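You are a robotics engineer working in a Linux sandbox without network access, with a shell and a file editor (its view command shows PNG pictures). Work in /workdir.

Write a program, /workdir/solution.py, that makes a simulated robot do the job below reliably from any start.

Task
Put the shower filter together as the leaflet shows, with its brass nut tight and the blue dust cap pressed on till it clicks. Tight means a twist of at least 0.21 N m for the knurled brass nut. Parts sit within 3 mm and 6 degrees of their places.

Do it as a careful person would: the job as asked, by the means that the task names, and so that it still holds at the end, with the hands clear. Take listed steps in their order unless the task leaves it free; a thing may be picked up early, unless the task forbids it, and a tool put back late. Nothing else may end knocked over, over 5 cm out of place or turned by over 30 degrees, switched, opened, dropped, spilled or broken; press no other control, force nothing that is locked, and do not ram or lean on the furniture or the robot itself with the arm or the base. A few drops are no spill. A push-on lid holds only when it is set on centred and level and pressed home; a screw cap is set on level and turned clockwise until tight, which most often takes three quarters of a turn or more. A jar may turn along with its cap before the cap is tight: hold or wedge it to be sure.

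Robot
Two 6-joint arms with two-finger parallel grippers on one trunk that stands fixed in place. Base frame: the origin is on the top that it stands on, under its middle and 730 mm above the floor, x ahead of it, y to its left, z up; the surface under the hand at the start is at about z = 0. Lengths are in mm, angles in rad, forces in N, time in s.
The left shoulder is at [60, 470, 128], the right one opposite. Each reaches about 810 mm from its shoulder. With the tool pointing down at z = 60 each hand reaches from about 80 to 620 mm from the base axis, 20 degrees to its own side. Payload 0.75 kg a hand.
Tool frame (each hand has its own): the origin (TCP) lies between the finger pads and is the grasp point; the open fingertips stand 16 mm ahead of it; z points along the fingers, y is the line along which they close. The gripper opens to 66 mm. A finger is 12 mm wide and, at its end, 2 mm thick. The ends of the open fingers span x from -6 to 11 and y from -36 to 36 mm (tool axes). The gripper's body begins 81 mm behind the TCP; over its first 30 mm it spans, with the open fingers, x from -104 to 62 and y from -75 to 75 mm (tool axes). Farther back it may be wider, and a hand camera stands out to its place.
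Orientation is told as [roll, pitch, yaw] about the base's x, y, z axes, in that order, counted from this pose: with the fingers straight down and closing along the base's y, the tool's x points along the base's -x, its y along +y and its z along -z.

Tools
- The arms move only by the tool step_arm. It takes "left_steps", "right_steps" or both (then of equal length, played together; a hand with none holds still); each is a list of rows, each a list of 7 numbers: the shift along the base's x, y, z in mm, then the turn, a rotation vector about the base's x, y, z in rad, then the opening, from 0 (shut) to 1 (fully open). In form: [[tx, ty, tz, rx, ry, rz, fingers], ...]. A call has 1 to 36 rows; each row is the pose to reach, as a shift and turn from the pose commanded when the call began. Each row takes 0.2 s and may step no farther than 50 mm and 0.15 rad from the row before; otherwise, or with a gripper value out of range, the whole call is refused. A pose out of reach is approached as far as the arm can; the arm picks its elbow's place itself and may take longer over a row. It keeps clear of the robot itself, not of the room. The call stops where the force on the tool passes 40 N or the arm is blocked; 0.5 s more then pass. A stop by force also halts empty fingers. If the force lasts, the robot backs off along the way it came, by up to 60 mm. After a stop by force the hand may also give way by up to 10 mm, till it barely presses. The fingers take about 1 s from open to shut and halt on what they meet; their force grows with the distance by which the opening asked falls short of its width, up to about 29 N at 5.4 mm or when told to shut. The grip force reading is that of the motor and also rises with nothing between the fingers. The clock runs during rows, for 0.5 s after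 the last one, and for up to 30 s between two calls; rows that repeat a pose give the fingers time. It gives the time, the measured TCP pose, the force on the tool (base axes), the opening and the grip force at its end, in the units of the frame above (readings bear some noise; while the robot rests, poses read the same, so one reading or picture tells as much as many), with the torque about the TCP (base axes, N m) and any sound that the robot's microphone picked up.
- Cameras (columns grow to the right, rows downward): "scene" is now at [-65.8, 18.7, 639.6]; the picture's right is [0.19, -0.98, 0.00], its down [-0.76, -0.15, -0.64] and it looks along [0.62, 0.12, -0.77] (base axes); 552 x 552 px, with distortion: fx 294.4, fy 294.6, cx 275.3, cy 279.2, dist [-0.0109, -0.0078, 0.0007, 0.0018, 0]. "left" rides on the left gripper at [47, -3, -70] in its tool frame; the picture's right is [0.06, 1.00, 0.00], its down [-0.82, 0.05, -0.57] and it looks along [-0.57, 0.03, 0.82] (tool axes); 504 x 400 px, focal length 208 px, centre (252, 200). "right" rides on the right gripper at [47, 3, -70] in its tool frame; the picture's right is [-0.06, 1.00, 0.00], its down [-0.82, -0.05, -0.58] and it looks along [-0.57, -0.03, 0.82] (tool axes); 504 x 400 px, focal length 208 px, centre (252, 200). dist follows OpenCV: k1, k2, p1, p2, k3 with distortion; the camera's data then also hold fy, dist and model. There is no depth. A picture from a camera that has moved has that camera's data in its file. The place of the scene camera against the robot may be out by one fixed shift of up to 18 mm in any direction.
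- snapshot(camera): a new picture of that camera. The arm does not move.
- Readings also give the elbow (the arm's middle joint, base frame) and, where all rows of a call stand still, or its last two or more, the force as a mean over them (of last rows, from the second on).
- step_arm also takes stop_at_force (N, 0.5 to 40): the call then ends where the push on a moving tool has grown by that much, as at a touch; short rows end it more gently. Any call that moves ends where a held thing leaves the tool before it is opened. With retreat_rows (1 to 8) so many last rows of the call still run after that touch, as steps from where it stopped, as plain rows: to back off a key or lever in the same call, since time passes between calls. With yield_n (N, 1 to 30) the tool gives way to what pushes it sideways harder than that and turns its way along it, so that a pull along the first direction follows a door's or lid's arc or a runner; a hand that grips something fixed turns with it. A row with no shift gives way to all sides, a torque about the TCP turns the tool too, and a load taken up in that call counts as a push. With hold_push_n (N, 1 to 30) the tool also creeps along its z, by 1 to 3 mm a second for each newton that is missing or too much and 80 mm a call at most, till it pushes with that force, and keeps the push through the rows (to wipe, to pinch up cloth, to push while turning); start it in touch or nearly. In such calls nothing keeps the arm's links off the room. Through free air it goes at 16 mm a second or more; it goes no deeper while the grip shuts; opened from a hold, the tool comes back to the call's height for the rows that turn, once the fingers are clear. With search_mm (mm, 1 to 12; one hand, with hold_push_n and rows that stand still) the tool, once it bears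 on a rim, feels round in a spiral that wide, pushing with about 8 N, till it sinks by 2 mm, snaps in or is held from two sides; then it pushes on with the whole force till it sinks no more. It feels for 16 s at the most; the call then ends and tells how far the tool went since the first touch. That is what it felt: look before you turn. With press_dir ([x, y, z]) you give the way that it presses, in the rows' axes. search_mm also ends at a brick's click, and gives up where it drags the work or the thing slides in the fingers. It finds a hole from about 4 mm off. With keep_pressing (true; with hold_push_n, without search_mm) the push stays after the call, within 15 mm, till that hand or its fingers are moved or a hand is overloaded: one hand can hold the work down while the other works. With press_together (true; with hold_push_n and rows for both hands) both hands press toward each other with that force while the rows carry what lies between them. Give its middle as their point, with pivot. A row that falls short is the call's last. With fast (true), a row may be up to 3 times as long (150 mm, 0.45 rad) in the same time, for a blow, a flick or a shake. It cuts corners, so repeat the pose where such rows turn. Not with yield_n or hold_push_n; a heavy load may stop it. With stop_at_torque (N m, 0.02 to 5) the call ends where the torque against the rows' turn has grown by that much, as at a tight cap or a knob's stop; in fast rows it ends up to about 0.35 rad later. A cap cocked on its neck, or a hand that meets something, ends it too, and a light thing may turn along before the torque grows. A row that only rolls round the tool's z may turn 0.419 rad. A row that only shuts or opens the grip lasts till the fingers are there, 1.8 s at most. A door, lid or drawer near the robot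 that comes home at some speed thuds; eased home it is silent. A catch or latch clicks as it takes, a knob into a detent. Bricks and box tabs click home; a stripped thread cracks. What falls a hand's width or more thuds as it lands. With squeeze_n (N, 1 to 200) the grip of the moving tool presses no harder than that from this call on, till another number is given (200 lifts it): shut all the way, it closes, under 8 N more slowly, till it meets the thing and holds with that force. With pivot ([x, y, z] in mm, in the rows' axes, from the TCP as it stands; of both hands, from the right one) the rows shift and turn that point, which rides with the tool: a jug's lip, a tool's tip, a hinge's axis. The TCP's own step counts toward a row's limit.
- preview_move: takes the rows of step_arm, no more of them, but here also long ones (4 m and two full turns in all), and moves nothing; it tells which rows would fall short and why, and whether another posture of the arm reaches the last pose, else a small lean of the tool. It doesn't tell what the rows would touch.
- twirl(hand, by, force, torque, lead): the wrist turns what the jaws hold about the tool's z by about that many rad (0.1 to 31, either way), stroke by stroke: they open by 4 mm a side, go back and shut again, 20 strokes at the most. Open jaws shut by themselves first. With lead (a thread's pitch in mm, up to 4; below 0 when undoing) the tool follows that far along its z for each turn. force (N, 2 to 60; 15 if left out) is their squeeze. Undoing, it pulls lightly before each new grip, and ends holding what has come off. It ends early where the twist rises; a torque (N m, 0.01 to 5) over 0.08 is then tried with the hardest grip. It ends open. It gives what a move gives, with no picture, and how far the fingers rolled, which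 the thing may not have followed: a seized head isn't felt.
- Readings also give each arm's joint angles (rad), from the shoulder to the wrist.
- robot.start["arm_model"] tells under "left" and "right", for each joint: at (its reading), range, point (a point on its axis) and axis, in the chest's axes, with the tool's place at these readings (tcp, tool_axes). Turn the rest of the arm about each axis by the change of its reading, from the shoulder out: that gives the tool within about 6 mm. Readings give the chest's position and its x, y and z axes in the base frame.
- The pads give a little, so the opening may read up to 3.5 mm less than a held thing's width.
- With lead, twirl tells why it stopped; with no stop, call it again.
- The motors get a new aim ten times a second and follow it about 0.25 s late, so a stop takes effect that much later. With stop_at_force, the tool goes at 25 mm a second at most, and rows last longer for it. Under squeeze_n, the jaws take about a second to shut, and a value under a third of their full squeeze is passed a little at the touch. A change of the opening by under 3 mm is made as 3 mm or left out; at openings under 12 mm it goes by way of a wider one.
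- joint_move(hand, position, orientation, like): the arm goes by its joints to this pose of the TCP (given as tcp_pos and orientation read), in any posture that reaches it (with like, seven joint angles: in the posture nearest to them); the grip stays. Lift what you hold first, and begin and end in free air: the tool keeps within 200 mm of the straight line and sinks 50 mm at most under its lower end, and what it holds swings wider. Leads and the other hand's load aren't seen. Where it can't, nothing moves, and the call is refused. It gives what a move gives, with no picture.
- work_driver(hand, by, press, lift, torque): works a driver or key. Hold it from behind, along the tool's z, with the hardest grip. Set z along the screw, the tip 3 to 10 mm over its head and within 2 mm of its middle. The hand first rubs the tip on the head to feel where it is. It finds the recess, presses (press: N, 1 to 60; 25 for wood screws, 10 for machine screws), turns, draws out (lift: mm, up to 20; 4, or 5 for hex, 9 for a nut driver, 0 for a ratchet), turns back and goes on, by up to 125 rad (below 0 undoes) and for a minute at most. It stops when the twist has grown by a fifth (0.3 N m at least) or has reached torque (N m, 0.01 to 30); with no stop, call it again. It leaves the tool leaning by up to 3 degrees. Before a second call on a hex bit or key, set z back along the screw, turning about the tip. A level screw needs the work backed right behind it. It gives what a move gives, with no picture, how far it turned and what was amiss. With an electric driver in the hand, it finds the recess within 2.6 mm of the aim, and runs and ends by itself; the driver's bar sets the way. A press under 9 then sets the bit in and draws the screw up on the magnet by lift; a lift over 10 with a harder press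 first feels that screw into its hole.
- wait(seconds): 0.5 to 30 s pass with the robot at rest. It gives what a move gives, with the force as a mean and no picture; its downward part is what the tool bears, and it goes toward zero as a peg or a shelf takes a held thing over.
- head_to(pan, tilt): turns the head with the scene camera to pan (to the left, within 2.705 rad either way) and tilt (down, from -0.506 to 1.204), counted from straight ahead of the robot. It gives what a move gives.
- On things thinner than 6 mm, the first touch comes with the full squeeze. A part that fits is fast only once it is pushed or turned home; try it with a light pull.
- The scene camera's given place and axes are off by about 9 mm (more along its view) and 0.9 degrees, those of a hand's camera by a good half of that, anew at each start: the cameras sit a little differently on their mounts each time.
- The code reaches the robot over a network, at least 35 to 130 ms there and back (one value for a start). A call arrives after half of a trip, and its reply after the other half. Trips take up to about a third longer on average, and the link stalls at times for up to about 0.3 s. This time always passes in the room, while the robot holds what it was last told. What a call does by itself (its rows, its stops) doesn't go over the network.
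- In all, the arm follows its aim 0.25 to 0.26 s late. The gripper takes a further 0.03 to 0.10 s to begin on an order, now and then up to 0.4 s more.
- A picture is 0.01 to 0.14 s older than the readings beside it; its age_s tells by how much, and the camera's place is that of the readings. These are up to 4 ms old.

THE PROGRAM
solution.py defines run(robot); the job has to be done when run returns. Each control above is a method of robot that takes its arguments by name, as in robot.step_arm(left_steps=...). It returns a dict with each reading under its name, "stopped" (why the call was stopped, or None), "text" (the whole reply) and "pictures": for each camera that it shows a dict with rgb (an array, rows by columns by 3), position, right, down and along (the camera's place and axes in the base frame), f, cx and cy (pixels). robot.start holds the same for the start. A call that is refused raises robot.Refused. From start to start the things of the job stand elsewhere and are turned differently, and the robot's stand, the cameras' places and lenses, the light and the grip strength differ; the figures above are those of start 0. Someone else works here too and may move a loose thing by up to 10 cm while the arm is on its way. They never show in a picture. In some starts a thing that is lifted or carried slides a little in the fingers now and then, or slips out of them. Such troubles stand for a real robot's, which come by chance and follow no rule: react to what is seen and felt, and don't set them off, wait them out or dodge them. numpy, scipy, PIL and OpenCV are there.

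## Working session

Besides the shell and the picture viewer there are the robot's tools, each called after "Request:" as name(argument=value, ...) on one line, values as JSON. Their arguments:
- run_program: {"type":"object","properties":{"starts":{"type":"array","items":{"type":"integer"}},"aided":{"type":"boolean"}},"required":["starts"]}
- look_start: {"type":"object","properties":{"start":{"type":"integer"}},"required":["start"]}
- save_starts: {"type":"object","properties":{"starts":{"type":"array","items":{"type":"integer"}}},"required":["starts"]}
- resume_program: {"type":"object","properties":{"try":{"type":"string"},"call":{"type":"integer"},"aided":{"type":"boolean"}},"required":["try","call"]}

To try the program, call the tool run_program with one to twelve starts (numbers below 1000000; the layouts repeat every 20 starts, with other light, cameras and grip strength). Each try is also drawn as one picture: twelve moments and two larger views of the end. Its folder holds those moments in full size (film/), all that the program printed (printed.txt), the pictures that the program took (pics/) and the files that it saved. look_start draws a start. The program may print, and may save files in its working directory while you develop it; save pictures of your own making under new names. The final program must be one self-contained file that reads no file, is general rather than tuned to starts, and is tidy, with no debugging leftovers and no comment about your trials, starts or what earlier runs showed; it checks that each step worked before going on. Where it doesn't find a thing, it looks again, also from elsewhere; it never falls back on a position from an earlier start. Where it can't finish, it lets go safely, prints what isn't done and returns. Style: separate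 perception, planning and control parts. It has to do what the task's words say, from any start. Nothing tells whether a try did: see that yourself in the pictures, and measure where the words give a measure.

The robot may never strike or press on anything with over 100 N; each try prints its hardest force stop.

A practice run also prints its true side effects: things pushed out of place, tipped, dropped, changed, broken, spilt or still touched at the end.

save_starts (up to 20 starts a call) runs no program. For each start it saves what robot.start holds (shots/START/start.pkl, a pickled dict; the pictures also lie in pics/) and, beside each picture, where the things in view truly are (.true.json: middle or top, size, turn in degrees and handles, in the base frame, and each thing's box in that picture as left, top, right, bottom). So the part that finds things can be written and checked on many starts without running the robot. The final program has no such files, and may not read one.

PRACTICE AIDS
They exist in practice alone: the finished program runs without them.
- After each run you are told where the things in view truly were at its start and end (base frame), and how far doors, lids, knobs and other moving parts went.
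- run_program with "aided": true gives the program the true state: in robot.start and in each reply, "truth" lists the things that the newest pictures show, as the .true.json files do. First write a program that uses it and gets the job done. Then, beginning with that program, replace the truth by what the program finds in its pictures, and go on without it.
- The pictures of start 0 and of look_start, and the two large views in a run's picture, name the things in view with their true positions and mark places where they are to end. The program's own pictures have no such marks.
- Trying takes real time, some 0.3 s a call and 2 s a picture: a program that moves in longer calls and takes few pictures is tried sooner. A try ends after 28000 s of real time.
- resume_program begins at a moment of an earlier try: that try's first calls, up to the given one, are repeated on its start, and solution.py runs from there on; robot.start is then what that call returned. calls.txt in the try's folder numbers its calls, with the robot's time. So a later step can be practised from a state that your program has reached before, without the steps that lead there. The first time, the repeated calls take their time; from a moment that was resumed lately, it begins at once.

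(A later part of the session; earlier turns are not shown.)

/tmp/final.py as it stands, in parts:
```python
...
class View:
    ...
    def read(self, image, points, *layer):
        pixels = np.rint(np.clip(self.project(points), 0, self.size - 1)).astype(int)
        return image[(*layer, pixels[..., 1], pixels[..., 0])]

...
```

```bash
cd /workdir; cat src/e_*.py
```

```text
# ----------------------------------------------------------------------------------------
# Planning
# ----------------------------------------------------------------------------------------

PAD = np.array([2.5, 0.0, 11.0])        # the spot of the finger pads that is set on a part's axis
TIP = np.array([3.0, 0.0, 16.0])        # the middle of the shut fingers' end
TIP_CORNER = np.array([7.5, 0.0, 15.0])  # the spot of a leaning finger that touches first
HOVER = 45.0                            # height above a grip from which the hand looks and comes down
ENTRY = POST_HEIGHT + 14                # height of a part's underside when it is brought over the post
NUT_GRIP, NUT_GAP = 20.0, 42.0          # the TCP's height above the nut's underside, and the open gap round it
AZIMUTHS = np.arange(24) * np.pi / 12

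# Angles between the tool and a part's axis that are tried on a standing, a lying and an upended part.
UPRIGHT_LEANS = np.radians([0, 12, 22, 32, 44, -15, -32])
LYING_LEANS = np.radians([42, 50, 58, 90, -42, -50, -90])
UPENDED_LEANS = np.radians([132, -137])

SHOULDER_SOLIDS = Solid(88, -128, 40), Solid(108, -128, -30)
ARM_SOLIDS = [(2, np.eye(4), Solid(42, 0, 300)), (6, np.eye(4), Solid(36, -215, -105)),
              (6, np.eye(4), Solid(28, -105, -50, 75)), (6, pose_of(-70 * X), Solid(36, -135, -93, 24)),
              (6, pose_of(45 * X), Solid(18, -90, -58)), (6, np.eye(4), Solid(15, -50, 16, 50))]


def hand_points(gap):
    """Points on the hand, in the tool's frame, each with the room it needs: rows of x, y, z, room."""
    tips = np.array([(8, 0, 15), (-1, 0, 16.5), (8, 2.5, 14), (-1, 2.5, 15)])
    roots = np.array([(25, 7, -54), (-27, 7, -54), (25, 30, -50), (-27, 30, -50)])
    share = np.array([0, 0.1, 0.2, 0.35, 0.5, 0.75, 1])[:, None, None]
    finger = (tips + share * (roots - tips)).reshape(-1, 3) + gap / 2 * Y
    finger = np.c_[finger, 0.05 * (16.5 - finger[:, 2])]
    rail = box_corners((-18, 0, 18), np.linspace(-69, 69, 11), [-87], [10])
    mount = np.r_[box_corners([-98], (-16, 0, 16), (-103, -120), [10]),
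                  box_corners((-80, -62, -44), (-16, 0, 16), [-112], [10])]
    camera = np.array([(50, 0, -75, 19), (34, 0, -86, 10)])
    return np.r_[finger, finger * [1, -1, 1, 1], rail, mount, camera]


def without_tips(points):
    return points[points[:, 2] < -5]


def part_points(shape, pose):
    """Points on a part at that pose, in the form of hand_points."""
    body = shape.solids[0]
    heights = np.linspace(0, shape.height, int(shape.height / 20) + 2)
    rings = [body.ring(14, scale, 0, np.full(14, z)) for z in heights for scale in (1, 0.5)[:1 + (z == 0)]]
    points = place(pose, np.concatenate(rings + [np.zeros((1, 3))]))
    return np.c_[points, np.zeros(len(points))]


def leaning(point, lean, spot):
    """The tool with that spot of it at the point; a positive lean dips the camera's side."""
    return pose_of(point, -lean * Y) @ TOOL_DOWN @ pose_of(-spot)


def spun(pose, angles):
    """The pose turned about its own z by these angles, counted from where its y is level."""
    return pose @ turned(Z, np.arctan2(pose[2, 1], pose[2, 0]) + angles)


def open_gap(shape):
    return min(FULL_GAP, 2 * shape.radius + 16)


def grip_options(shape, pose):
    """The leans, and the heights on the part from best to worst, at which it may be gripped."""
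    deepest = min(shape.height - 5, 14)
    if pose[2, 2] > 0.7:
        return UPRIGHT_LEANS, shape.height - np.arange(deepest, -1, -1.5)
    if pose[2, 2] > -0.7:
        return LYING_LEANS, np.array([max(shape.height / 2, shape.height - 30)])
    return UPENDED_LEANS, np.arange(min(deepest, shape.height / 2), 0, -1.5)


@dataclass
class Pick:
    """A way to take a part: the hand, the part's frame, and the tool's pose in that frame."""
    side: str
    frame: np.ndarray
    grip: np.ndarray
    cost: float

    @property
    def tool(self):
        return self.frame @ self.grip

    def adjust(self, shape, pose):
        """Follows the part to a newly seen pose; tells whether that differed only a little."""
        frames = np.concatenate([spun(end, np.radians(np.arange(360))) for end in shape.ends(pose)])
        frame = frames[(frames * self.frame)[:, :3, :3].sum((1, 2)).argmax()]
        change, self.frame = motion_between(self.frame @ shape.middle, frame @ shape.middle), frame
        return length(change[:3]) < 9 and length(change[3:]) < 0.2

    def gripped(self, tool):
        """The part's pose once the fingers, with the tool at that pose, have drawn it to their middle."""
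        aside = place(inverse(tool) @ self.tool, PAD)[0, 1]
        return shifted(self.frame, -aside * tool[:3, 1])


class Planner:
    """Chooses grips, viewpoints and routes that the arms reach and that touch nothing."""

    def __init__(self, world):
        self.world, self.tried = world, []

    # Room

    def obstacles(self, side, ignore, drops):
        """(inverse pose, solid or shape, extra room) for everything that the arm must miss."""
        world, other = self.world, other_side(side)
        found = [(np.eye(4), HEAD_POST, 5)]
        found += [(pose, solid, 2) for pose in world.shoulders.values() for solid in SHOULDER_SOLIDS]
        if other not in ignore:
            links = world.links_at(other, world.joints(other))
            found += [(shifted(links[link] @ pose, -drop * Z), solid, 0)
                      for link, pose, solid in ARM_SOLIDS for drop in drops]
        for name in world.located - {*ignore, world.held[side]}:
            room = 10 if name == LEAFLET else 0 if name in {*world.studied, *BOARDS} else 12
            found.append((world.pose(name), SHAPES[name], room))
        return [(inverse(pose), solid, room) for pose, solid, room in found]

    def clearance(self, side, joints, points, ignore=(), drops=(0,)):
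        """Least free room round hand and forearm at each row of joint angles; negative: a clash.

        The other arm counts as if lowered by each of the drops.
        """
        links = self.world.links_at(side, joints)
        spots = np.concatenate([place(links[6], points[:, :3]), place(links[6], np.outer([-140, -170, -200], Z)),
                                place(links[2], np.outer([0, 80, 150, 200, 250], Z))], -2)
        room = np.r_[points[:, 3], np.full(8, 42.0)]
        least = (spots[..., 2] - room).min(-1)
        for back, solid, extra in self.obstacles(side, ignore, drops):
            near = solid.distance(place(back, spots[..., ::6, :])).min(-1) < 120
            if near.any():
                free = (solid.distance(place(back, spots[near])) - room).min(-1) - extra
                least[near] = np.minimum(least[near], free)
        return least

    def hand(self, side, gap=None):
        """The hand's points with what it holds, at the given or the present opening."""
        world, name = self.world, self.world.held[side]
        points = hand_points(world.gaps[side] if gap is None else gap)
        return np.r_[points, part_points(SHAPES[name], world.belief.values[name])] if name else points

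    def strain(self, side, tools, points, lifts=(0,), least=1.2, ignore=()):
        """Cost of having the tool at each pose and at these lifts above it; infinite if it can't.

        The other arm is taken to be out of the way by then.
        """
        cost = np.zeros(len(tools))
        for lift in lifts:
            left = np.flatnonzero(np.isfinite(cost))
            joints = self.world.joints_at(side, shifted(tools[left], lift * Z))
            room = joint_room(joints)
            free = np.full(len(left), -99.0)
            free[room > 0] = self.clearance(side, joints[room > 0], points, [*ignore, *SIDES])
            posture = (0.12 * abs(joints[:, 3]) + 0.05 * abs(joints[:, 5]) + 2 * np.clip(0.3 - room, 0, 1)
                       + 0.08 * np.clip(least + 3 + min(lift / 4, 5) - free, 0, 8))
            cost[left] = np.where(free >= least, np.maximum(cost[left], posture), np.inf)
        return cost

    # Taking and placing

    def picks(self, name, pose):
        """Ways to take the part, the cheapest first; ones that may graze something only if there are no others."""
        return self.picks_with(1.2, name, pose) or self.picks_with(-1, name, pose)

    def picks_with(self, margin, name, pose):
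        """The best pick for each hand and lean that keeps that margin."""
        shape, found = SHAPES[name], []
        points = hand_points(open_gap(shape))
        for end in shape.ends(pose):
            if shape.either_way and end[2, 2] < -0.7:
                continue
            frames, (leans, heights) = spun(end, AZIMUTHS), grip_options(shape, end)
            for side, lean in itertools.product(SIDES, leans):
                grips = leaning(np.outer(heights, Z), lean, PAD)
                tools = frames[None] @ grips[:, None]
                roll = abs(tools[..., 2, 1])
                sound = (tools[..., 2, 2] < -0.6) & (roll < (0.55 if abs(end[2, 2]) > 0.7 else 0.2))
                cost = np.full(sound.shape, np.inf)
                cost[sound] = self.strain(side, tools[sound], points, (0, HOVER / 2, HOVER), margin, [name])
                cost += 0.6 * np.linspace(0, 1, len(heights))[:, None] + 0.5 * roll + 0.7 * abs(lean)
                for tried in self.tried:
                    turned_alike = (tools * tried)[..., :3, :3].sum((2, 3)) > 2.8
                    cost += turned_alike & (length((tools - tried)[..., :3, 3]) < 20)
                height, azimuth = np.unravel_index(cost.argmin(), cost.shape)
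                if np.isfinite(cost.min()):
                    found.append(Pick(side, frames[azimuth], grips[height], cost.min()))
        return sorted(found, key=lambda pick: pick.cost)

    def seating(self, name, side, grip):
        """The best turn of the part on the post for that grip, as its pose at the seat, and the cost."""
        shape, seat = SHAPES[name], SEATS[name]
        frames = self.world.pose(BASE) @ pose_of(seat * Z) @ turned(Z, AZIMUTHS)
        if grip[2, 2] > -0.5:
            return frames[0], np.inf
        lifts = np.linspace(ENTRY - seat, max(0, POST_HEIGHT - seat - shape.height - 50), 4)
        points = hand_points(open_gap(shape))
        cost = self.strain(side, frames @ grip, points, lifts, -1.5, [name, *self.world.stack])
        return frames[cost.argmin()], cost.min()

    def release_height(self, name, side, frame):
        """How low the hand can bring the held part before the post gets in its way."""
        world, heights = self.world, np.arange(SEATS[name], POST_HEIGHT, 3)[::-1]
        tools = shifted(world.on_post(frame, 0), np.outer(heights, Z)) @ inverse(world.belief.values[name])
        points = without_tips(hand_points(open_gap(SHAPES[name])))
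        free = np.isfinite(self.strain(side, tools, points, least=2, ignore=world.stack))
        return heights[max(np.cumprod(free).sum() - 1, 0)]

    def direct(self, name, pose):
        """The best pick from which the same hand can put the part on the post, or None."""
        best, least = None, np.inf
        for pick in self.picks(name, pose):
            if pick.cost < least:
                cost = pick.cost + self.seating(name, pick.side, pick.grip)[1]
                best, least = (pick, cost) if cost < least else (best, least)
        return best

    def resting_places(self, name, side, grip):
        """Free places where the hand can set the part down, standing if the grip allows; best first."""
        world, shape = self.world, SHAPES[name]
        rests = [np.eye(4), *(pose_of(shape.radius * Z, np.pi / 2 * way) @ inverse(shape.middle) for way in (Y, -Y))]
        rest = rests[0] if grip[2, 2] < -0.6 else min(rests[1:], key=lambda rest: (rest @ grip)[2, 2])
        points, width = hand_points(open_gap(shape)), max(shape.radius, shape.height / 2)
        rest = shifted(rest, max(1.5 - min(place(rest @ grip, points[:, :3])[:, 2] - points[:, 3]), 0) * Z)
        spots = box_corners(np.arange(120, 460, 30), np.arange(-420, 421, 30), [0])
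        outside = np.array([world.nearest_step(spot)[0] for spot in spots])
        spots[outside < 0, 2] = BOARD_HEIGHT
        free = abs(outside) > width + 15
        for other in world.located - {name, *BOARDS}:
            free &= SHAPES[other].distance(place(inverse(world.pose(other)), spots + 10 * Z)) > width + 50
        poses = (pose_of(spots[free])[:, None] @ turned(Z, AZIMUTHS[::2]) @ rest).reshape(-1, 4, 4)
        poses = poses[RANDOM.permutation(len(poses))[:600]]
        cost = self.strain(side, poses @ grip, points, (0, HOVER), 0.5, [name])
        cost += 0.002 * length(poses[:, :3, 3] - world.centre(BASE))
        return poses[cost.argsort()[:np.isfinite(cost).sum()]]

    def relay(self, name, side, grip):
        """A resting place from which a new grip takes the part on to the post, or None."""
        return next((pose for pose in self.resting_places(name, side, grip)[:12] if self.direct(name, pose)), None)

    def resting_place(self, name, side):
        """Where to set the held part down: for a new grip if that can be, else anywhere free."""
        grip = self.world.grip(name)
        for pose in (self.relay(name, side, grip), *self.resting_places(name, side, grip)[:1]):
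            if pose is not None:
                return pose
        raise Trouble(f"there is no place to set the {name} down")

    def allows(self, name, pick):
        """Whether the pick is still clear of everything."""
        points = hand_points(open_gap(SHAPES[name]))
        return np.isfinite(self.strain(pick.side, pick.tool[None], points, (0, HOVER / 2), -1.5, [name])[0])

    def pick(self, name):
        """How to take the part, or None: straight to the post if that can be, and rather not as tried before."""
        pose = self.world.pose(name)
        detours = (pick for pick in self.picks(name, pose)[:6] if self.relay(name, pick.side, pick.grip) is not None)
        pick = self.direct(name, pose) or next(detours, None)
        if pick:
            self.tried.append(pick.tool)
        return pick

    # Work on the stack; these poses are in the base's frame

    def holding(self, side):
        """The tool's pose and opening with both fingertips on the base's plate."""
        along_edge = [(30 * -X, skew, 58) for skew in (0, -0.12, 0.12, -0.22, 0.22)]
        on_corner = [(np.array([-31, -31, 0]), np.pi / 4 + skew, 12) for skew in (0, -0.3, 0.3, -0.55, 0.55)]
        options = []
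        for rank, (spot, skew, gap) in enumerate(along_edge + on_corner):
            leans = np.array([0.87, 0.8, 0.93])
            tools = (turned(Z, np.arange(4) * np.pi / 2)[:, None] @ pose_of(spot + PLATE_HEIGHT * Z, skew * Z)
                     @ np.array([leaning(0 * Z, lean, TIP_CORNER) for lean in leans])).reshape(-1, 4, 4)
            cost = self.strain(side, self.world.pose(BASE) @ tools, without_tips(hand_points(gap)), (0, 15, 30))
            cost += np.tile(4 * abs(leans - leans[0]), 4) + 0.12 * rank
            options.append((cost.min(), tools[cost.argmin()], gap))
        return self.cheapest(options, "hold the base")

    def turning(self):
        """The hand that best stands upright over the nut."""
        tools = self.world.pose(BASE) @ pose_of((SEATS[NUT] + NUT_GRIP) * Z) @ turned(Z, AZIMUTHS) @ TOOL_DOWN
        points = without_tips(hand_points(NUT_GAP))
        options = [(self.strain(side, tools, points, (0, 12)).min(), side) for side in SIDES]
        return self.cheapest(options, "stand over the nut")[0]

    def stroke(self, side):
        """The widest range through which the wrist can roll while it holds the nut."""
        rolls, free = np.linspace(-2.3, 2.3, 47), True
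        for height in (SEATS[NUT], NUT_TIGHT_HEIGHT):
            joints = self.world.joints_at(side, self.world.pose(BASE) @ pose_of((height + NUT_GRIP) * Z) @ TOOL_DOWN)
            postures = np.c_[np.tile(joints[:5], (len(rolls), 1)), rolls]
            free &= self.clearance(side, postures, without_tips(hand_points(NUT_GAP))) > 3
        stretch = max(np.split(rolls[free], np.flatnonzero(np.diff(np.flatnonzero(free)) > 1) + 1), key=len)
        if len(stretch) < 8:
            raise Trouble("the wrist has no room to turn the nut")
        return stretch[0], stretch[-1]

    def pressing(self):
        """The hand, and its pose with the shut fingertips on the cap."""
        top, options = (SEATS[CAP] + SHAPES[CAP].height) * Z, []
        for side, lean in itertools.product(SIDES, (0, 0.15, 0.3, 0.45)):
            tools = turned(Z, AZIMUTHS) @ leaning(top, lean, TIP)
            cost = self.strain(side, self.world.pose(BASE) @ tools, without_tips(hand_points(0)), (0, 20)) + lean
            options.append((cost.min(), side, tools[cost.argmin()]))
        return self.cheapest(options, "press on the cap")

    @staticmethod
    def cheapest(options, purpose):
        cost, *choice = min(options, key=lambda option: option[0])
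        if not np.isfinite(cost):
            raise Trouble(f"no hand can {purpose}")
        return choice

    # Looking and getting about

    def viewpoint(self, side, point, distance):
        """A pose of the tool, not far from the present one, from which the camera sees the point; or None."""
        tools = np.concatenate([
            pose_of(point) @ turned(Z, AZIMUTHS) @ leaning(0 * Z, lean, np.array([15, 0, away]))
            for lean in (0, 0.2, 0.4, 0.6) for away in (distance, distance + 40, distance + 90)])
        cost = self.strain(side, tools, self.hand(side, FULL_GAP), least=15)
        cost += 0.006 * length(tools[:, :3, 3] - point) + 0.5 * (1 + tools[:, 2, 2])
        cost += 0.1 * abs(self.world.joints_at(side, tools) - self.world.joints(side)).sum(1)
        return tools[cost.argmin()] if np.isfinite(cost.min()) else None

    def lookout(self, side):
        """Joint angles from which the camera sees the whole post from aside; or None.

        There the hand and its line of sight stay clear of the other arm, even if that goes down.
        """
        point = self.world.centre(BASE) + 90 * Z
        tools = np.concatenate([
            pose_of(point) @ turned(Z, AZIMUTHS) @ leaning(0 * Z, lean, np.array([-25, 0, away]))
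            for lean in (0.3, 0.5, 0.7, 0.9) for away in (130, 160, 200, 250)])
        joints, points = self.world.joints_at(side, tools), self.hand(side, FULL_GAP)
        cost = self.strain(side, tools, points, least=15)
        cost += 0.006 * length(tools[:, :3, 3] - point) + 2 * abs(tools[:, 2, 2] + 0.7)
        cost += np.minimum(abs(joints - self.world.joints(side)).max(1), 0.4)
        able, sight = np.isfinite(cost), [(0, 0, 40, 0), (-10, 0, 70, 0)]
        free = self.clearance(side, joints[able], np.r_[points, sight], drops=(0, 60, 130))
        cost[able] += np.where(free > 20, 0, np.inf)
        return joints[cost.argmin()] if np.isfinite(cost.min()) else None

    def detours(self, side, joints):
        """Postures above, behind, beside and nearer to the shoulder than the given one."""
        tool = self.world.links_at(side, joints)[-1]
        home = unit((self.world.shoulders[side] - tool)[:3, 3] * [1, 1, 0])
        shifts = [lift * Z + back * home for lift in (0, 30, 70, 130, 200) for back in (0, 60, 140)]
        shifts += [lift * Z + aside * np.cross(Z, home) for lift in (20, 160) for aside in (-50, 50)]
        shifts += [-back * tool[:3, 2] for back in (40, 100)]
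        postures = self.world.joints_at(side, shifted(tool, shifts))
        return postures[joint_room(postures) > -0.05]

    def route(self, side, goal):
        """Waypoints in joint angles from the arm's place to the goal, with as much room as can be had."""
        if not joint_room(goal) > -0.15:
            raise Trouble(f"the {side} arm can't reach its goal")
        for margin in (18, 9, 3):
            waypoints = self.route_with(margin, side, goal)
            if waypoints is not None:
                return waypoints
        raise Blocked(f"the {side} arm has no clear way")

    def route_with(self, margin, side, goal):
        """The shortest route that keeps that margin once it is away from its ends, or None."""
        ends, points = np.array([self.world.joints(side), goal]), self.hand(side)
        end_room = self.clearance(side, ends, points)
        end_spots = self.world.links_at(side, ends)[-1][:, :3, 3]

        def free(path):
            spots = self.world.links_at(side, path)[-1][:, None, :3, 3]
            needed = (end_room - 1.5 + margin / 120 * length(spots - end_spots)).min(1)
            return self.clearance(side, path, points) >= np.minimum(needed, margin)

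        vias = np.concatenate([self.detours(side, joints) for joints in (*ends, self.parking(side))])
        stops = np.r_[ends, vias[free(vias)]]
        spans, proven = length(stops[:, None] - stops) + 0.1, set()
        while True:
            onward, route = dijkstra(spans, indices=1, return_predecessors=True)[1], [0]
            while route[-1] != 1:
                route.append(onward[route[-1]])
                if route[-1] < 0:
                    return None
            for leg in set(itertools.pairwise(route)) - proven:
                first, second = stops[list(leg)]
                if not free(np.linspace(first, second, int(abs(second - first).sum() / 0.06) + 3)).all():
                    spans[leg] = spans[leg[::-1]] = np.inf
                    break
                proven.add(leg)
            else:
                return stops[route[1:]]

    def way_up(self, side):
        """The lift that takes the hand and its load off the post or the table, and how much of it is in reach."""
        world, tool = self.world, self.world.tool(side)
        points = place(tool, self.hand(side)[:, :3])
        near_post = BASE in world.located and length((tool - world.pose(BASE))[:2, 3]) < 22 + 60 * (tool[2, 3] > 120)
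        lifts = np.linspace(0, max((ENTRY + 2 if near_post else HOVER) - points[:, 2].min(), 0), 40)
        room = joint_room(world.joints_at(side, shifted(tool, np.outer(lifts, Z))))
        return lifts[-1], lifts[np.cumprod(room[1:] > np.clip(room[0] - 0.01, -0.18, -0.05)).sum()]

    def parking(self, side):
        """Joint angles at which the arm is out of the other's way and out of the head's view."""
        return joints_for(shifted(TOOL_DOWN, [230, np.sign(self.world.shoulders[side][1, 3]) * 15, 120]))
```

```bash
cd /workdir; cat src/[a-h]_*.py > /tmp/final.py; awk 'length>120{print FILENAME": "FNR}' /tmp/final.py; python3 -m pyflakes /tmp/final.py 2>&1 | head; python3 - <<'E'
import ast,re,collections
s=open('/tmp/final.py').read()
t=ast.parse(s)
names=set()
for n in ast.walk(t):
    if isinstance(n,(ast.FunctionDef,ast.ClassDef)): names.add(n.name)
    if isinstance(n,ast.Name) and isinstance(n.ctx,ast.Store): names.add(n.id)
    if isinstance(n,ast.Attribute) and isinstance(n.ctx,ast.Store): names.add(n.attr)
    if isinstance(n,ast.arg): names.add(n.arg)
c=collections.Counter(re.findall(r'\w+',s))
print([n for n in names if c[n]<2])
print(re.findall(r'.*print\(.*',s))
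print([l for l in s.splitlines() if re.search(r'truth|open\(|pickle|start \d|run \d|debug',l)])
E
cat src/d_*.py | head -400
```

```text
python3.13: No module named pyflakes
[]
['        print(f"The nut is tight: it bore a twist of {max(self.twists):.2f} N m.")', '        print("The cap has clicked home.")', '        print(f"Gave up: {trouble}. Not done: {\'; \'.join(title for title, _ in job.steps)}.")', '        print(f"The hands are not clear: {trouble}.")']
[]


# ----------------------------------------------------------------------------------------
# Perception
# ----------------------------------------------------------------------------------------

class View:
    """One picture, freed of distortion, with maps of its edges and colours."""

    DIRECTIONS = 8

    def __init__(self, picture):
        self.rgb, self.focal = picture["rgb"], picture["f"]
        self.centre = np.array([picture["cx"], picture["cy"]]) - 0.5
        if "dist" in picture:
            lens = np.array([[self.focal, 0, self.centre[0]], [0, picture["fy"], self.centre[1]], [0, 0, 1]])
            square = lens.copy()
            square[1, 1] = self.focal
            self.rgb = cv2.undistort(self.rgb, lens, np.array(picture["dist"]), None, square)
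        self.smooth = cv2.GaussianBlur(self.rgb.astype(np.float32), (0, 0), 0.6)
        self.size = np.array(self.rgb.shape[1::-1])
        self.free = np.full(self.rgb.shape[:2], -np.inf, np.float32)    # how far each pixel sees past the robot
        self.free[4:-4, 4:-4] = np.inf
        self.densities, self.likeness = {}, {}

    def project(self, points):
        """Pixels of points given in the camera's frame; far outside for those behind it."""
        return points[..., :2] * (self.focal / np.maximum(points[..., 2:], 1e-3)) + self.centre

    def read(self, image, points, *layer):
        pixels = np.rint(np.clip(self.project(points), 0, self.size - 1)).astype(int)
        return image[(*layer, pixels[..., 1], pixels[..., 0])]

    def shows(self, points):
        return self.read(self.free, points) > points[..., 2]

    def cover(self, corners, margin=4):
        """Leaves out what the hull of these corners hides."""
        points = np.linspace(corners[:, None], corners[None], 8).reshape(-1, 3)
        points = points[points[:, 2] > 8]
        if len(points):
            hull = cv2.convexHull(np.rint(self.project(points)).astype(np.int32))
            mask = cv2.fillConvexPoly(np.zeros(self.free.shape, np.uint8), hull, 1)
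            mask = cv2.polylines(mask, [hull], True, 1, 2 * margin + 1) > 0
            self.free[mask] = np.minimum(self.free[mask], points[:, 2].min())

    def uncover(self):
        self.free[self.free > 0] = np.inf

    def table_colour(self, points):
        """Colour of the wood among these points of the table, or None if too little shows."""
        colours = np.log(self.read(self.smooth, points[self.shows(points)]) + 6)
        wood = colours[colours[:, 0] - colours[:, 2] > 0.3]
        return np.median(wood, axis=0) if len(wood) > 40 else None

    def develop(self, table):
        """Works out the maps, with the table's colour as the measure of light and cast."""
        red, green, blue = np.moveaxis(np.log(self.smooth + 6) - table.astype(np.float32), -1, 0)
        self.tones = np.stack([(red + green + blue) / 3, red - green, green - blue], -1)
        self.levels = self.smooth * np.float32(100 / np.exp(table.mean()))
        soft = cv2.GaussianBlur(self.levels, (0, 0), 0.7)
        across, down = (cv2.Sobel(soft, cv2.CV_32F, *order, scale=1 / 8) for order in ((1, 0), (0, 1)))
        xx, xy, yy = ((a * b).sum(-1) for a, b in ((across, across), (across, down), (down, down)))
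        normals = heading(np.arange(self.DIRECTIONS) * np.pi / self.DIRECTIONS).astype(np.float32)
        steep = np.sqrt([abs(c * c * xx + 2 * c * s * xy + s * s * yy) for c, s, _ in normals])
        self.edge = (steep - np.roll(steep, self.DIRECTIONS // 2, 0)) / (steep.max(0) + 5) * (self.free > 0)

    def density(self, colour):
        if colour not in self.densities:
            self.densities[colour] = sum(
                np.exp(-0.5 * (((self.tones - np.float32(mean)) / np.float32(spread)) ** 2).sum(-1))
                / np.float32(np.prod(spread)) for mean, spread in COLOURS[colour])
        return self.densities[colour]

    def like(self, colour, points):
        """For each point, the chance that it shows, and in that colour rather than a rival."""
        if colour not in self.likeness:
            own, rest = self.density(colour), sum(map(self.density, RIVALS.get(colour, WOODS)))
            self.likeness[colour] = np.stack([own / (own + rest + 5), self.free], -1)
        chance, free = np.moveaxis(self.read(self.likeness[colour], points), -1, 0)
        return chance * (free > points[..., 2])

    def nearest_edges(self, pixels, normals, reach):
        """How far along each normal the most fitting edge lies, in pixels, and its strength."""
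        steps = np.arange(-reach - 1, reach + 1.01, 0.5)
        profile = 0
        for aside in (-1, 0, 1):
            at = (pixels + aside * normals[:, ::-1] * [1, -1])[:, None] + steps[:, None] * normals[:, None]
            profile = profile + cv2.remap(self.levels, at.astype(np.float32), None, cv2.INTER_CUBIC) / 3
        slope = length(profile[:, 2:] - profile[:, :-2])
        before, here, after, steps = slope[:, :-2], slope[:, 1:-1], slope[:, 2:], steps[2:-2]
        merit = ((here >= before) & (here >= after)) * np.sqrt(here) * np.exp(-1.4 * (steps / reach) ** 2)
        best = np.arange(len(pixels)), merit.argmax(1)
        bend = np.minimum(before[best] - 2 * here[best] + after[best], -1e-6)
        found = merit[best] > 0
        return steps[best[1]] + found * 0.25 * (before[best] - after[best]) / bend, found * here[best]


class Match:
    """One guess at a shape's pose, seen from the camera, and how well the picture bears it out."""

    def __init__(self, expected, covariance, unlikely=0.0, premise=None):
        self.expected, self.covariance, self.unlikely, self.premise = expected, covariance, unlikely, premise
        self.pose, self.spread = expected, 1.3 * np.linalg.cholesky(covariance)
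        self.score = 0.0        # edges and colour together
        self.colour = 0.0       # share of the shape that shows its colour
        self.support = 0.0      # share of its edges that lie on edges of the picture
        self.information = None

    def pin(self, middle, slack):
        """Confines the search to within slack of the line of sight to the shape's middle."""
        ray = unit(inverse(self.pose @ middle)[:3, 3])
        across = (np.eye(3) - np.outer(ray, ray)) @ adjoint(inverse(middle))[:3] / slack
        self.spread = np.linalg.cholesky(np.linalg.inv(np.linalg.inv(self.covariance) + across.T @ across))

    @property
    def surprise(self):
        """Distance from the expected pose, in sigmas."""
        motion = motion_between(self.expected, self.pose)
        return np.sqrt(motion @ np.linalg.solve(self.covariance, motion))

    @property
    def worth(self):
        return self.score + 0.5 * self.support - 0.01 * self.surprise ** 2 - self.unlikely


class Matcher:
    """Finds the pose of one shape in one picture.

    Others and riders, (pose, shape) each, may hide it; the riders' poses are in its own frame.
    """

    def __init__(self, view, shape, others=(), riders=()):
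        self.view, self.shape, self.others, self.riders = view, shape, others, riders

    def visible(self, points, pose):
        """Which of the shape's own points show when it has that pose."""
        points = place(pose, points)
        seen = self.view.shows(points)
        for where, shape in [*self.others, *((pose @ seat, shape) for seat, shape in self.riders)]:
            back = inverse(where)
            seen &= ~shape.hides(place(back, points), back[:3, 3], 1.0)
        return seen

    def edges(self, pose):
        pixel = length((pose @ self.shape.middle)[:3, 3]) / self.view.focal
        return self.shape.edges(inverse(pose)[:3, 3], pixel)

    def shares_in_view(self, pose):
        """The shares of the shape's edges and of its body that show."""
        edges = self.visible(self.edges(pose)[0], pose)
        return edges.sum() / max(len(edges), 1), self.visible(self.shape.inner, pose).mean()

    def outline(self, pose):
        """The edge points that show at this pose, and their normals in the picture."""
        points, directions = self.edges(pose)
        seen = self.visible(points, pose)
        points, directions = points[seen], directions[seen]
        run = self.view.project(place(pose, points + 0.01 * directions)) - self.view.project(place(pose, points))
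        return points, unit(run[:, ::-1] * [1, -1])

    def colour_scores(self, poses, inner, outer):
        inside, outside = (self.view.like(self.shape.colour, place(poses, cloud)).sum(-1) / max(len(cloud), 8)
                           for cloud in (inner, outer))
        return inside, inside - outside

    def end_score(self, pose, tries):
        """Marks down the poses at which the end in view looks like the other end."""
        mark, eye = self.shape.mark, inverse(pose @ self.shape.middle)[:3, 3]
        ring, face = heading(np.arange(12) * np.pi / 6), (eye[2] > 0) * self.shape.height * Z
        first, second = (self.view.read(self.view.tones, place(tries, radius * ring + face)) for radius in mark.radii)
        excess = np.median(length(first - second), axis=-1) / mark.contrast - 1
        facing_mark = np.clip(2.5 * unit(eye)[2], -1, 1) * (1 if mark.on_top else -1)
        return -0.45 * np.clip(-1.5 * facing_mark * excess, 0, abs(facing_mark))

    def rate(self, match, tries):
        """Moves the match to the best of the tried poses, all of them close to it."""
        pose = match.pose
        points, normals = self.outline(pose)
        layer = np.rint(np.arctan2(normals[:, 1], normals[:, 0]) / np.pi * View.DIRECTIONS).astype(int)
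        thin = slice(None, None, len(points) // 120 + 1)
        edges = self.view.read(self.view.edge, place(tries, points[thin]), layer[thin] % View.DIRECTIONS)
        clouds = self.shape.inner, self.shape.surround(inverse(pose)[:3, 3])
        inside, contrast = self.colour_scores(tries, *(cloud[self.visible(cloud, pose)] for cloud in clouds))
        scores = edges.sum(-1) / max(edges.shape[-1], 12) + 0.5 * contrast
        if self.shape.mark:
            scores += self.end_score(pose, tries)
        best = scores.argmax()
        match.pose, match.score, match.colour = tries[best], scores[best], inside[best]

    def refine(self, match):
        """Fits the edges to a fraction of a pixel, weighed against what was expected."""
        prior = np.linalg.inv(match.covariance)
        for reach in (3, 3, 2, 2, 2, 2):
            points, normals = self.outline(match.pose)
            if len(points) < 8:
                match.score = match.support = 0.0
                return
            seen = place(match.pose, points)
            pixels = self.view.project(seen)
            offsets, strength = self.view.nearest_edges(pixels, normals, reach)
            pull = np.c_[normals, -(normals * seen[:, :2]).sum(1) / seen[:, 2]] * self.view.focal / seen[:, 2:]
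            pull = pull @ match.pose[:3, :3]
            swelling = np.sign((normals * (pixels - pixels.mean(0))).sum(1))
            effect = np.c_[pull, np.cross(points, pull), swelling]
            weights = np.clip(strength / 8, 0, 1) ** 2 / (1 + (offsets / (0.25 * reach)) ** 2) ** 2
            weights *= min(1, 30 / len(points)) / 0.35 ** 2
            normal, moment = (effect.T * weights) @ effect, effect.T @ (weights * offsets)
            coupling = normal[:6, 6] / (normal[6, 6] + 1 / 0.25 ** 2)
            match.information = normal[:6, :6] - np.outer(coupling, normal[6, :6])
            moment = moment[:6] - coupling * moment[6] - prior @ motion_between(match.expected, match.pose)
            match.pose = match.pose @ moved(np.linalg.solve(match.information + prior, moment))
        tolerance = np.maximum(1, self.shape.knurl * self.view.focal / length(seen))
        match.support = np.mean(np.clip(strength / 5, 0, 1) * np.exp(-(offsets / tolerance) ** 2))
        self.rate(match, match.pose[None])

    def best(self, matches):
        """Searches at random round each match, ever narrower and dropping the worst, then refines."""
        matches = list(matches)
        for stage in range(6):
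            count = 1200 if stage == 0 and len(matches) < 4 else 300
            for match in matches:
                motions = RANDOM.normal(size=(count, 6)) @ match.spread.T * 0.6 ** stage
                motions[0] = 0
                self.rate(match, match.pose @ moved(motions))
            matches.sort(key=lambda match: -match.worth)
            del matches[max(4, len(matches) // 2):]
        for match in matches:
            self.refine(match)
        return max(matches, key=lambda match: match.worth)


class Seeker(Matcher):
    """A matcher for a thing that may lie anywhere. It marks down poses behind or inside other things."""

    def burial(self, pose):
        points = place(pose, self.shape.inner)
        hidden = self.view.shows(points) & ~self.visible(self.shape.inner, pose)
        inside = sum(shape.distance(place(inverse(where), points)) < -1 for where, shape in self.others)
        return hidden.mean() + 3 * np.mean(inside)

    def rate(self, match, tries):
        super().rate(match, tries)
        match.score -= self.burial(match.pose)


class Belief:
    """A tree of poses with one joint Gaussian over their errors: a Kalman filter.

    An entry is a pose in its parent's frame, or the offsets of an arm's six joints.
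    """

    def __init__(self):
        self.covariance = np.zeros((0, 0))
        self.slots, self.values, self.parents, self.joints = {}, {}, {}, {}

    def declare(self, key, value, sigma, parent=None, about=np.eye(4)):
        """Starts an entry anew; sigma is in its own axes, for turns about the given frame."""
        if key not in self.slots:
            self.slots[key] = slice(len(self.covariance), len(self.covariance) + 6)
            self.covariance = np.pad(self.covariance, (0, 6))
        self.values[key], self.parents[key] = value, parent
        self.forget(key, 0, sigma, about)

    def forget(self, key, kept, sigma, about=np.eye(4)):
        """Scales an entry's error by kept and adds a new, independent one."""
        slot, root = self.slots[key], adjoint(about) * sigma
        self.covariance[slot] *= kept
        self.covariance[:, slot] *= kept
        self.covariance[slot, slot] += root @ root.T

    def chain(self, key):
        """The entry's pose in the base frame, and how all the errors move it."""
        if key is None:
            return np.eye(4), np.zeros((6, len(self.covariance)))
        pose, effect = self.chain(self.parents[key])
        if key in self.joints:
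            tool, motions = joint_motions(self.joints[key] + self.values[key])
            effect[:, self.slots[key]] += adjoint(pose) @ motions
            return pose @ tool, effect
        pose = pose @ self.values[key]
        effect[:, self.slots[key]] += adjoint(pose)
        return pose, effect

    def pose(self, key):
        return self.chain(key)[0]

    def relative(self, observer, key, error):
        """The entry as the observer should see it: pose, effect of the errors, covariance."""
        (eye, eye_effect), (pose, effect) = self.chain(observer), self.chain(key)
        effect = adjoint(inverse(pose)) @ (effect - eye_effect)
        return inverse(eye) @ pose, effect, effect @ self.covariance @ effect.T + np.diag(error) ** 2

    def correct(self, observer, key, error, seen, information):
        """Takes in a fit that has already been weighed against the expected pose."""
        expected, effect, covariance = self.relative(observer, key, error)
        gain = self.covariance @ effect.T @ np.linalg.inv(covariance)
        change = gain @ motion_between(expected, seen)
        gained = covariance - np.linalg.inv(np.linalg.inv(covariance) + information)
        self.covariance -= gain @ gained @ gain.T
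        self.covariance = (self.covariance + self.covariance.T) / 2
        for entry, slot in self.slots.items():
            value = self.values[entry]
            self.values[entry] = value + change[slot] if entry in self.joints else value @ moved(change[slot])


PLAY = np.array([0.35, 0.35, 0.35, 0.0012, 0.0012, 0.0012])


def table_grid(step):
    """Places on the table where things may stand."""
    return box_corners(np.arange(20, 680, step), np.arange(-640, 641, step), [0])


FLAT = [30, 30, 0.3, 0.002, 0.002, 0.1]
PROPPED = [30, 30, 2, 0.07, 0.07, 0.2]
ROLLED = [30, 30, 0.4, 0.01, 0.01, 0.2]
LOOSE = [30, 30, 3, 0.15, 0.15, 0.2]
JOLTED = [1.5, 1.5, 0, 0, 0, 0.03]
SHOVED = [7, 7, 0.3, 0.003, 0.003, 0.15]
GRIPPED = np.array([2, 1.2, 2, 0.04, 0.08, 0.04])
SLID = [4, 0.5, 4, 0.03, 0.25, 0.03]
THREADED = [0.5, 0.5, 4, 0.015, 0.015, 0]
COCKED = [2.5, 2.5, 3, 0.2, 0.2, 0]


def upright_poses(shape):
    """The shape standing on the origin: on its foot and, if that differs, on its head."""
    return [np.eye(4)] + [shape.upended] * (not shape.two_ended)


def lying_poses(shape):
    hinges = heading(np.arange(6 if shape.two_ended else 12) * np.pi / 6)
    return list(pose_of(shape.radius * Z, np.pi / 2 * hinges) @ inverse(shape.middle))


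def propped(shape, outside, outward):
    """The shape with one side on a board, its centre that far outside the board's edge."""
    tilts = np.linspace(np.arcsin(BOARD_HEIGHT / 2 / shape.radius), 0.7, 40)
    reached = BOARD_HEIGHT / np.tan(tilts) - shape.radius * np.cos(tilts) + shape.height / 2 * np.sin(tilts)
    tilt = tilts[np.argmin(abs(reached - outside) + 10 * tilts)]
    return pose_of(shape.radius * np.sin(tilt) * Z, tilt * np.cross(Z, outward))


def usual_poses(name):
    """Poses at the origin that between them cover the thing's look from afar."""
    shape = SHAPES[name]
    if name == LEAFLET:
        leaning = turned(Y, LEAFLET_LEAN - np.pi / 2) @ pose_of(shape.radius * X)
        return list(turned(Z, np.arange(-0.4, 0.41, 0.1)) @ leaning)
    if not shape.round:
        return list(turned(Z, np.arange(6) * np.pi / 12))
    return [shifted(pose, BOARD_HEIGHT / 2 * Z) for pose in [np.eye(4)] + lying_poses(shape) * (name == SLEEVE)]


class World:
    """Where the arms, the cameras and the things truly are, as learnt from pictures."""

    def __init__(self, robot):
        self.robot, self.belief = robot, Belief()
        self.located = set()    # things whose place is known
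        self.studied = set()    # of those, the ones that a hand's camera has made out in full
        self.held = dict.fromkeys(SIDES)
        self.at_post = set()    # parts that were last let go on the post
        self.stack = []         # of those, the ones that were seen to sit there
        self.shoulders, self.gaps, self.table_colours = {}, {}, {}
        start, declare = robot.start, self.belief.declare
        for side in SIDES:
            self.shoulders[side] = shoulder_pose(start, side)
            mount = inverse(read_tool(start, side)) @ read_camera(start["pictures"][side])
            declare((side, "shoulder"), self.shoulders[side], [3, 3, 3, 0.006, 0.006, 0.004])
            declare((side, "joints"), np.zeros(6), [0.015, 0.01, 0.01, 0.04, 0.03, 0.04], (side, "shoulder"))
            declare((side, "tool"), np.eye(4), PLAY, (side, "joints"))
            declare(side, mount, [6, 6, 7, 0.01, 0.01, 0.01], (side, "tool"))
            self.belief.joints[side, "joints"] = joints_for(inverse(self.shoulders[side]) @ read_tool(start, side))
        declare("head", read_camera(start["pictures"]["scene"]), 0)
        declare("scene", np.eye(4), [12, 12, 14, 0.015, 0.015, 0.015], "head")
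        self.note(start)

    # The arms

    def note(self, reading):
        """Takes in the arms' readings. An arm's play changes as it travels."""
        for side in SIDES:
            joints, play = joints_for(inverse(self.shoulders[side]) @ read_tool(reading, side)), (side, "tool")
            kept = np.exp(-abs(joints - self.joints(side)).sum() / 0.6)
            self.belief.joints[side, "joints"], self.gaps[side] = joints, reading[side + "_finger_gap"]
            self.belief.values[play] = moved(kept * motion_between(np.eye(4), self.belief.values[play]))
            self.belief.forget(play, kept, PLAY * np.sqrt(1 - kept ** 2))

    def joints(self, side):
        return self.belief.joints[side, "joints"]

    def tool(self, side):
        return self.belief.pose((side, "tool"))

    def links_at(self, side, joints):
        """True poses of the links and the tool at these joint readings."""
        values = self.belief.values
        *links, tool = (values[side, "shoulder"] @ link for link in link_poses(joints + values[side, "joints"]))
```

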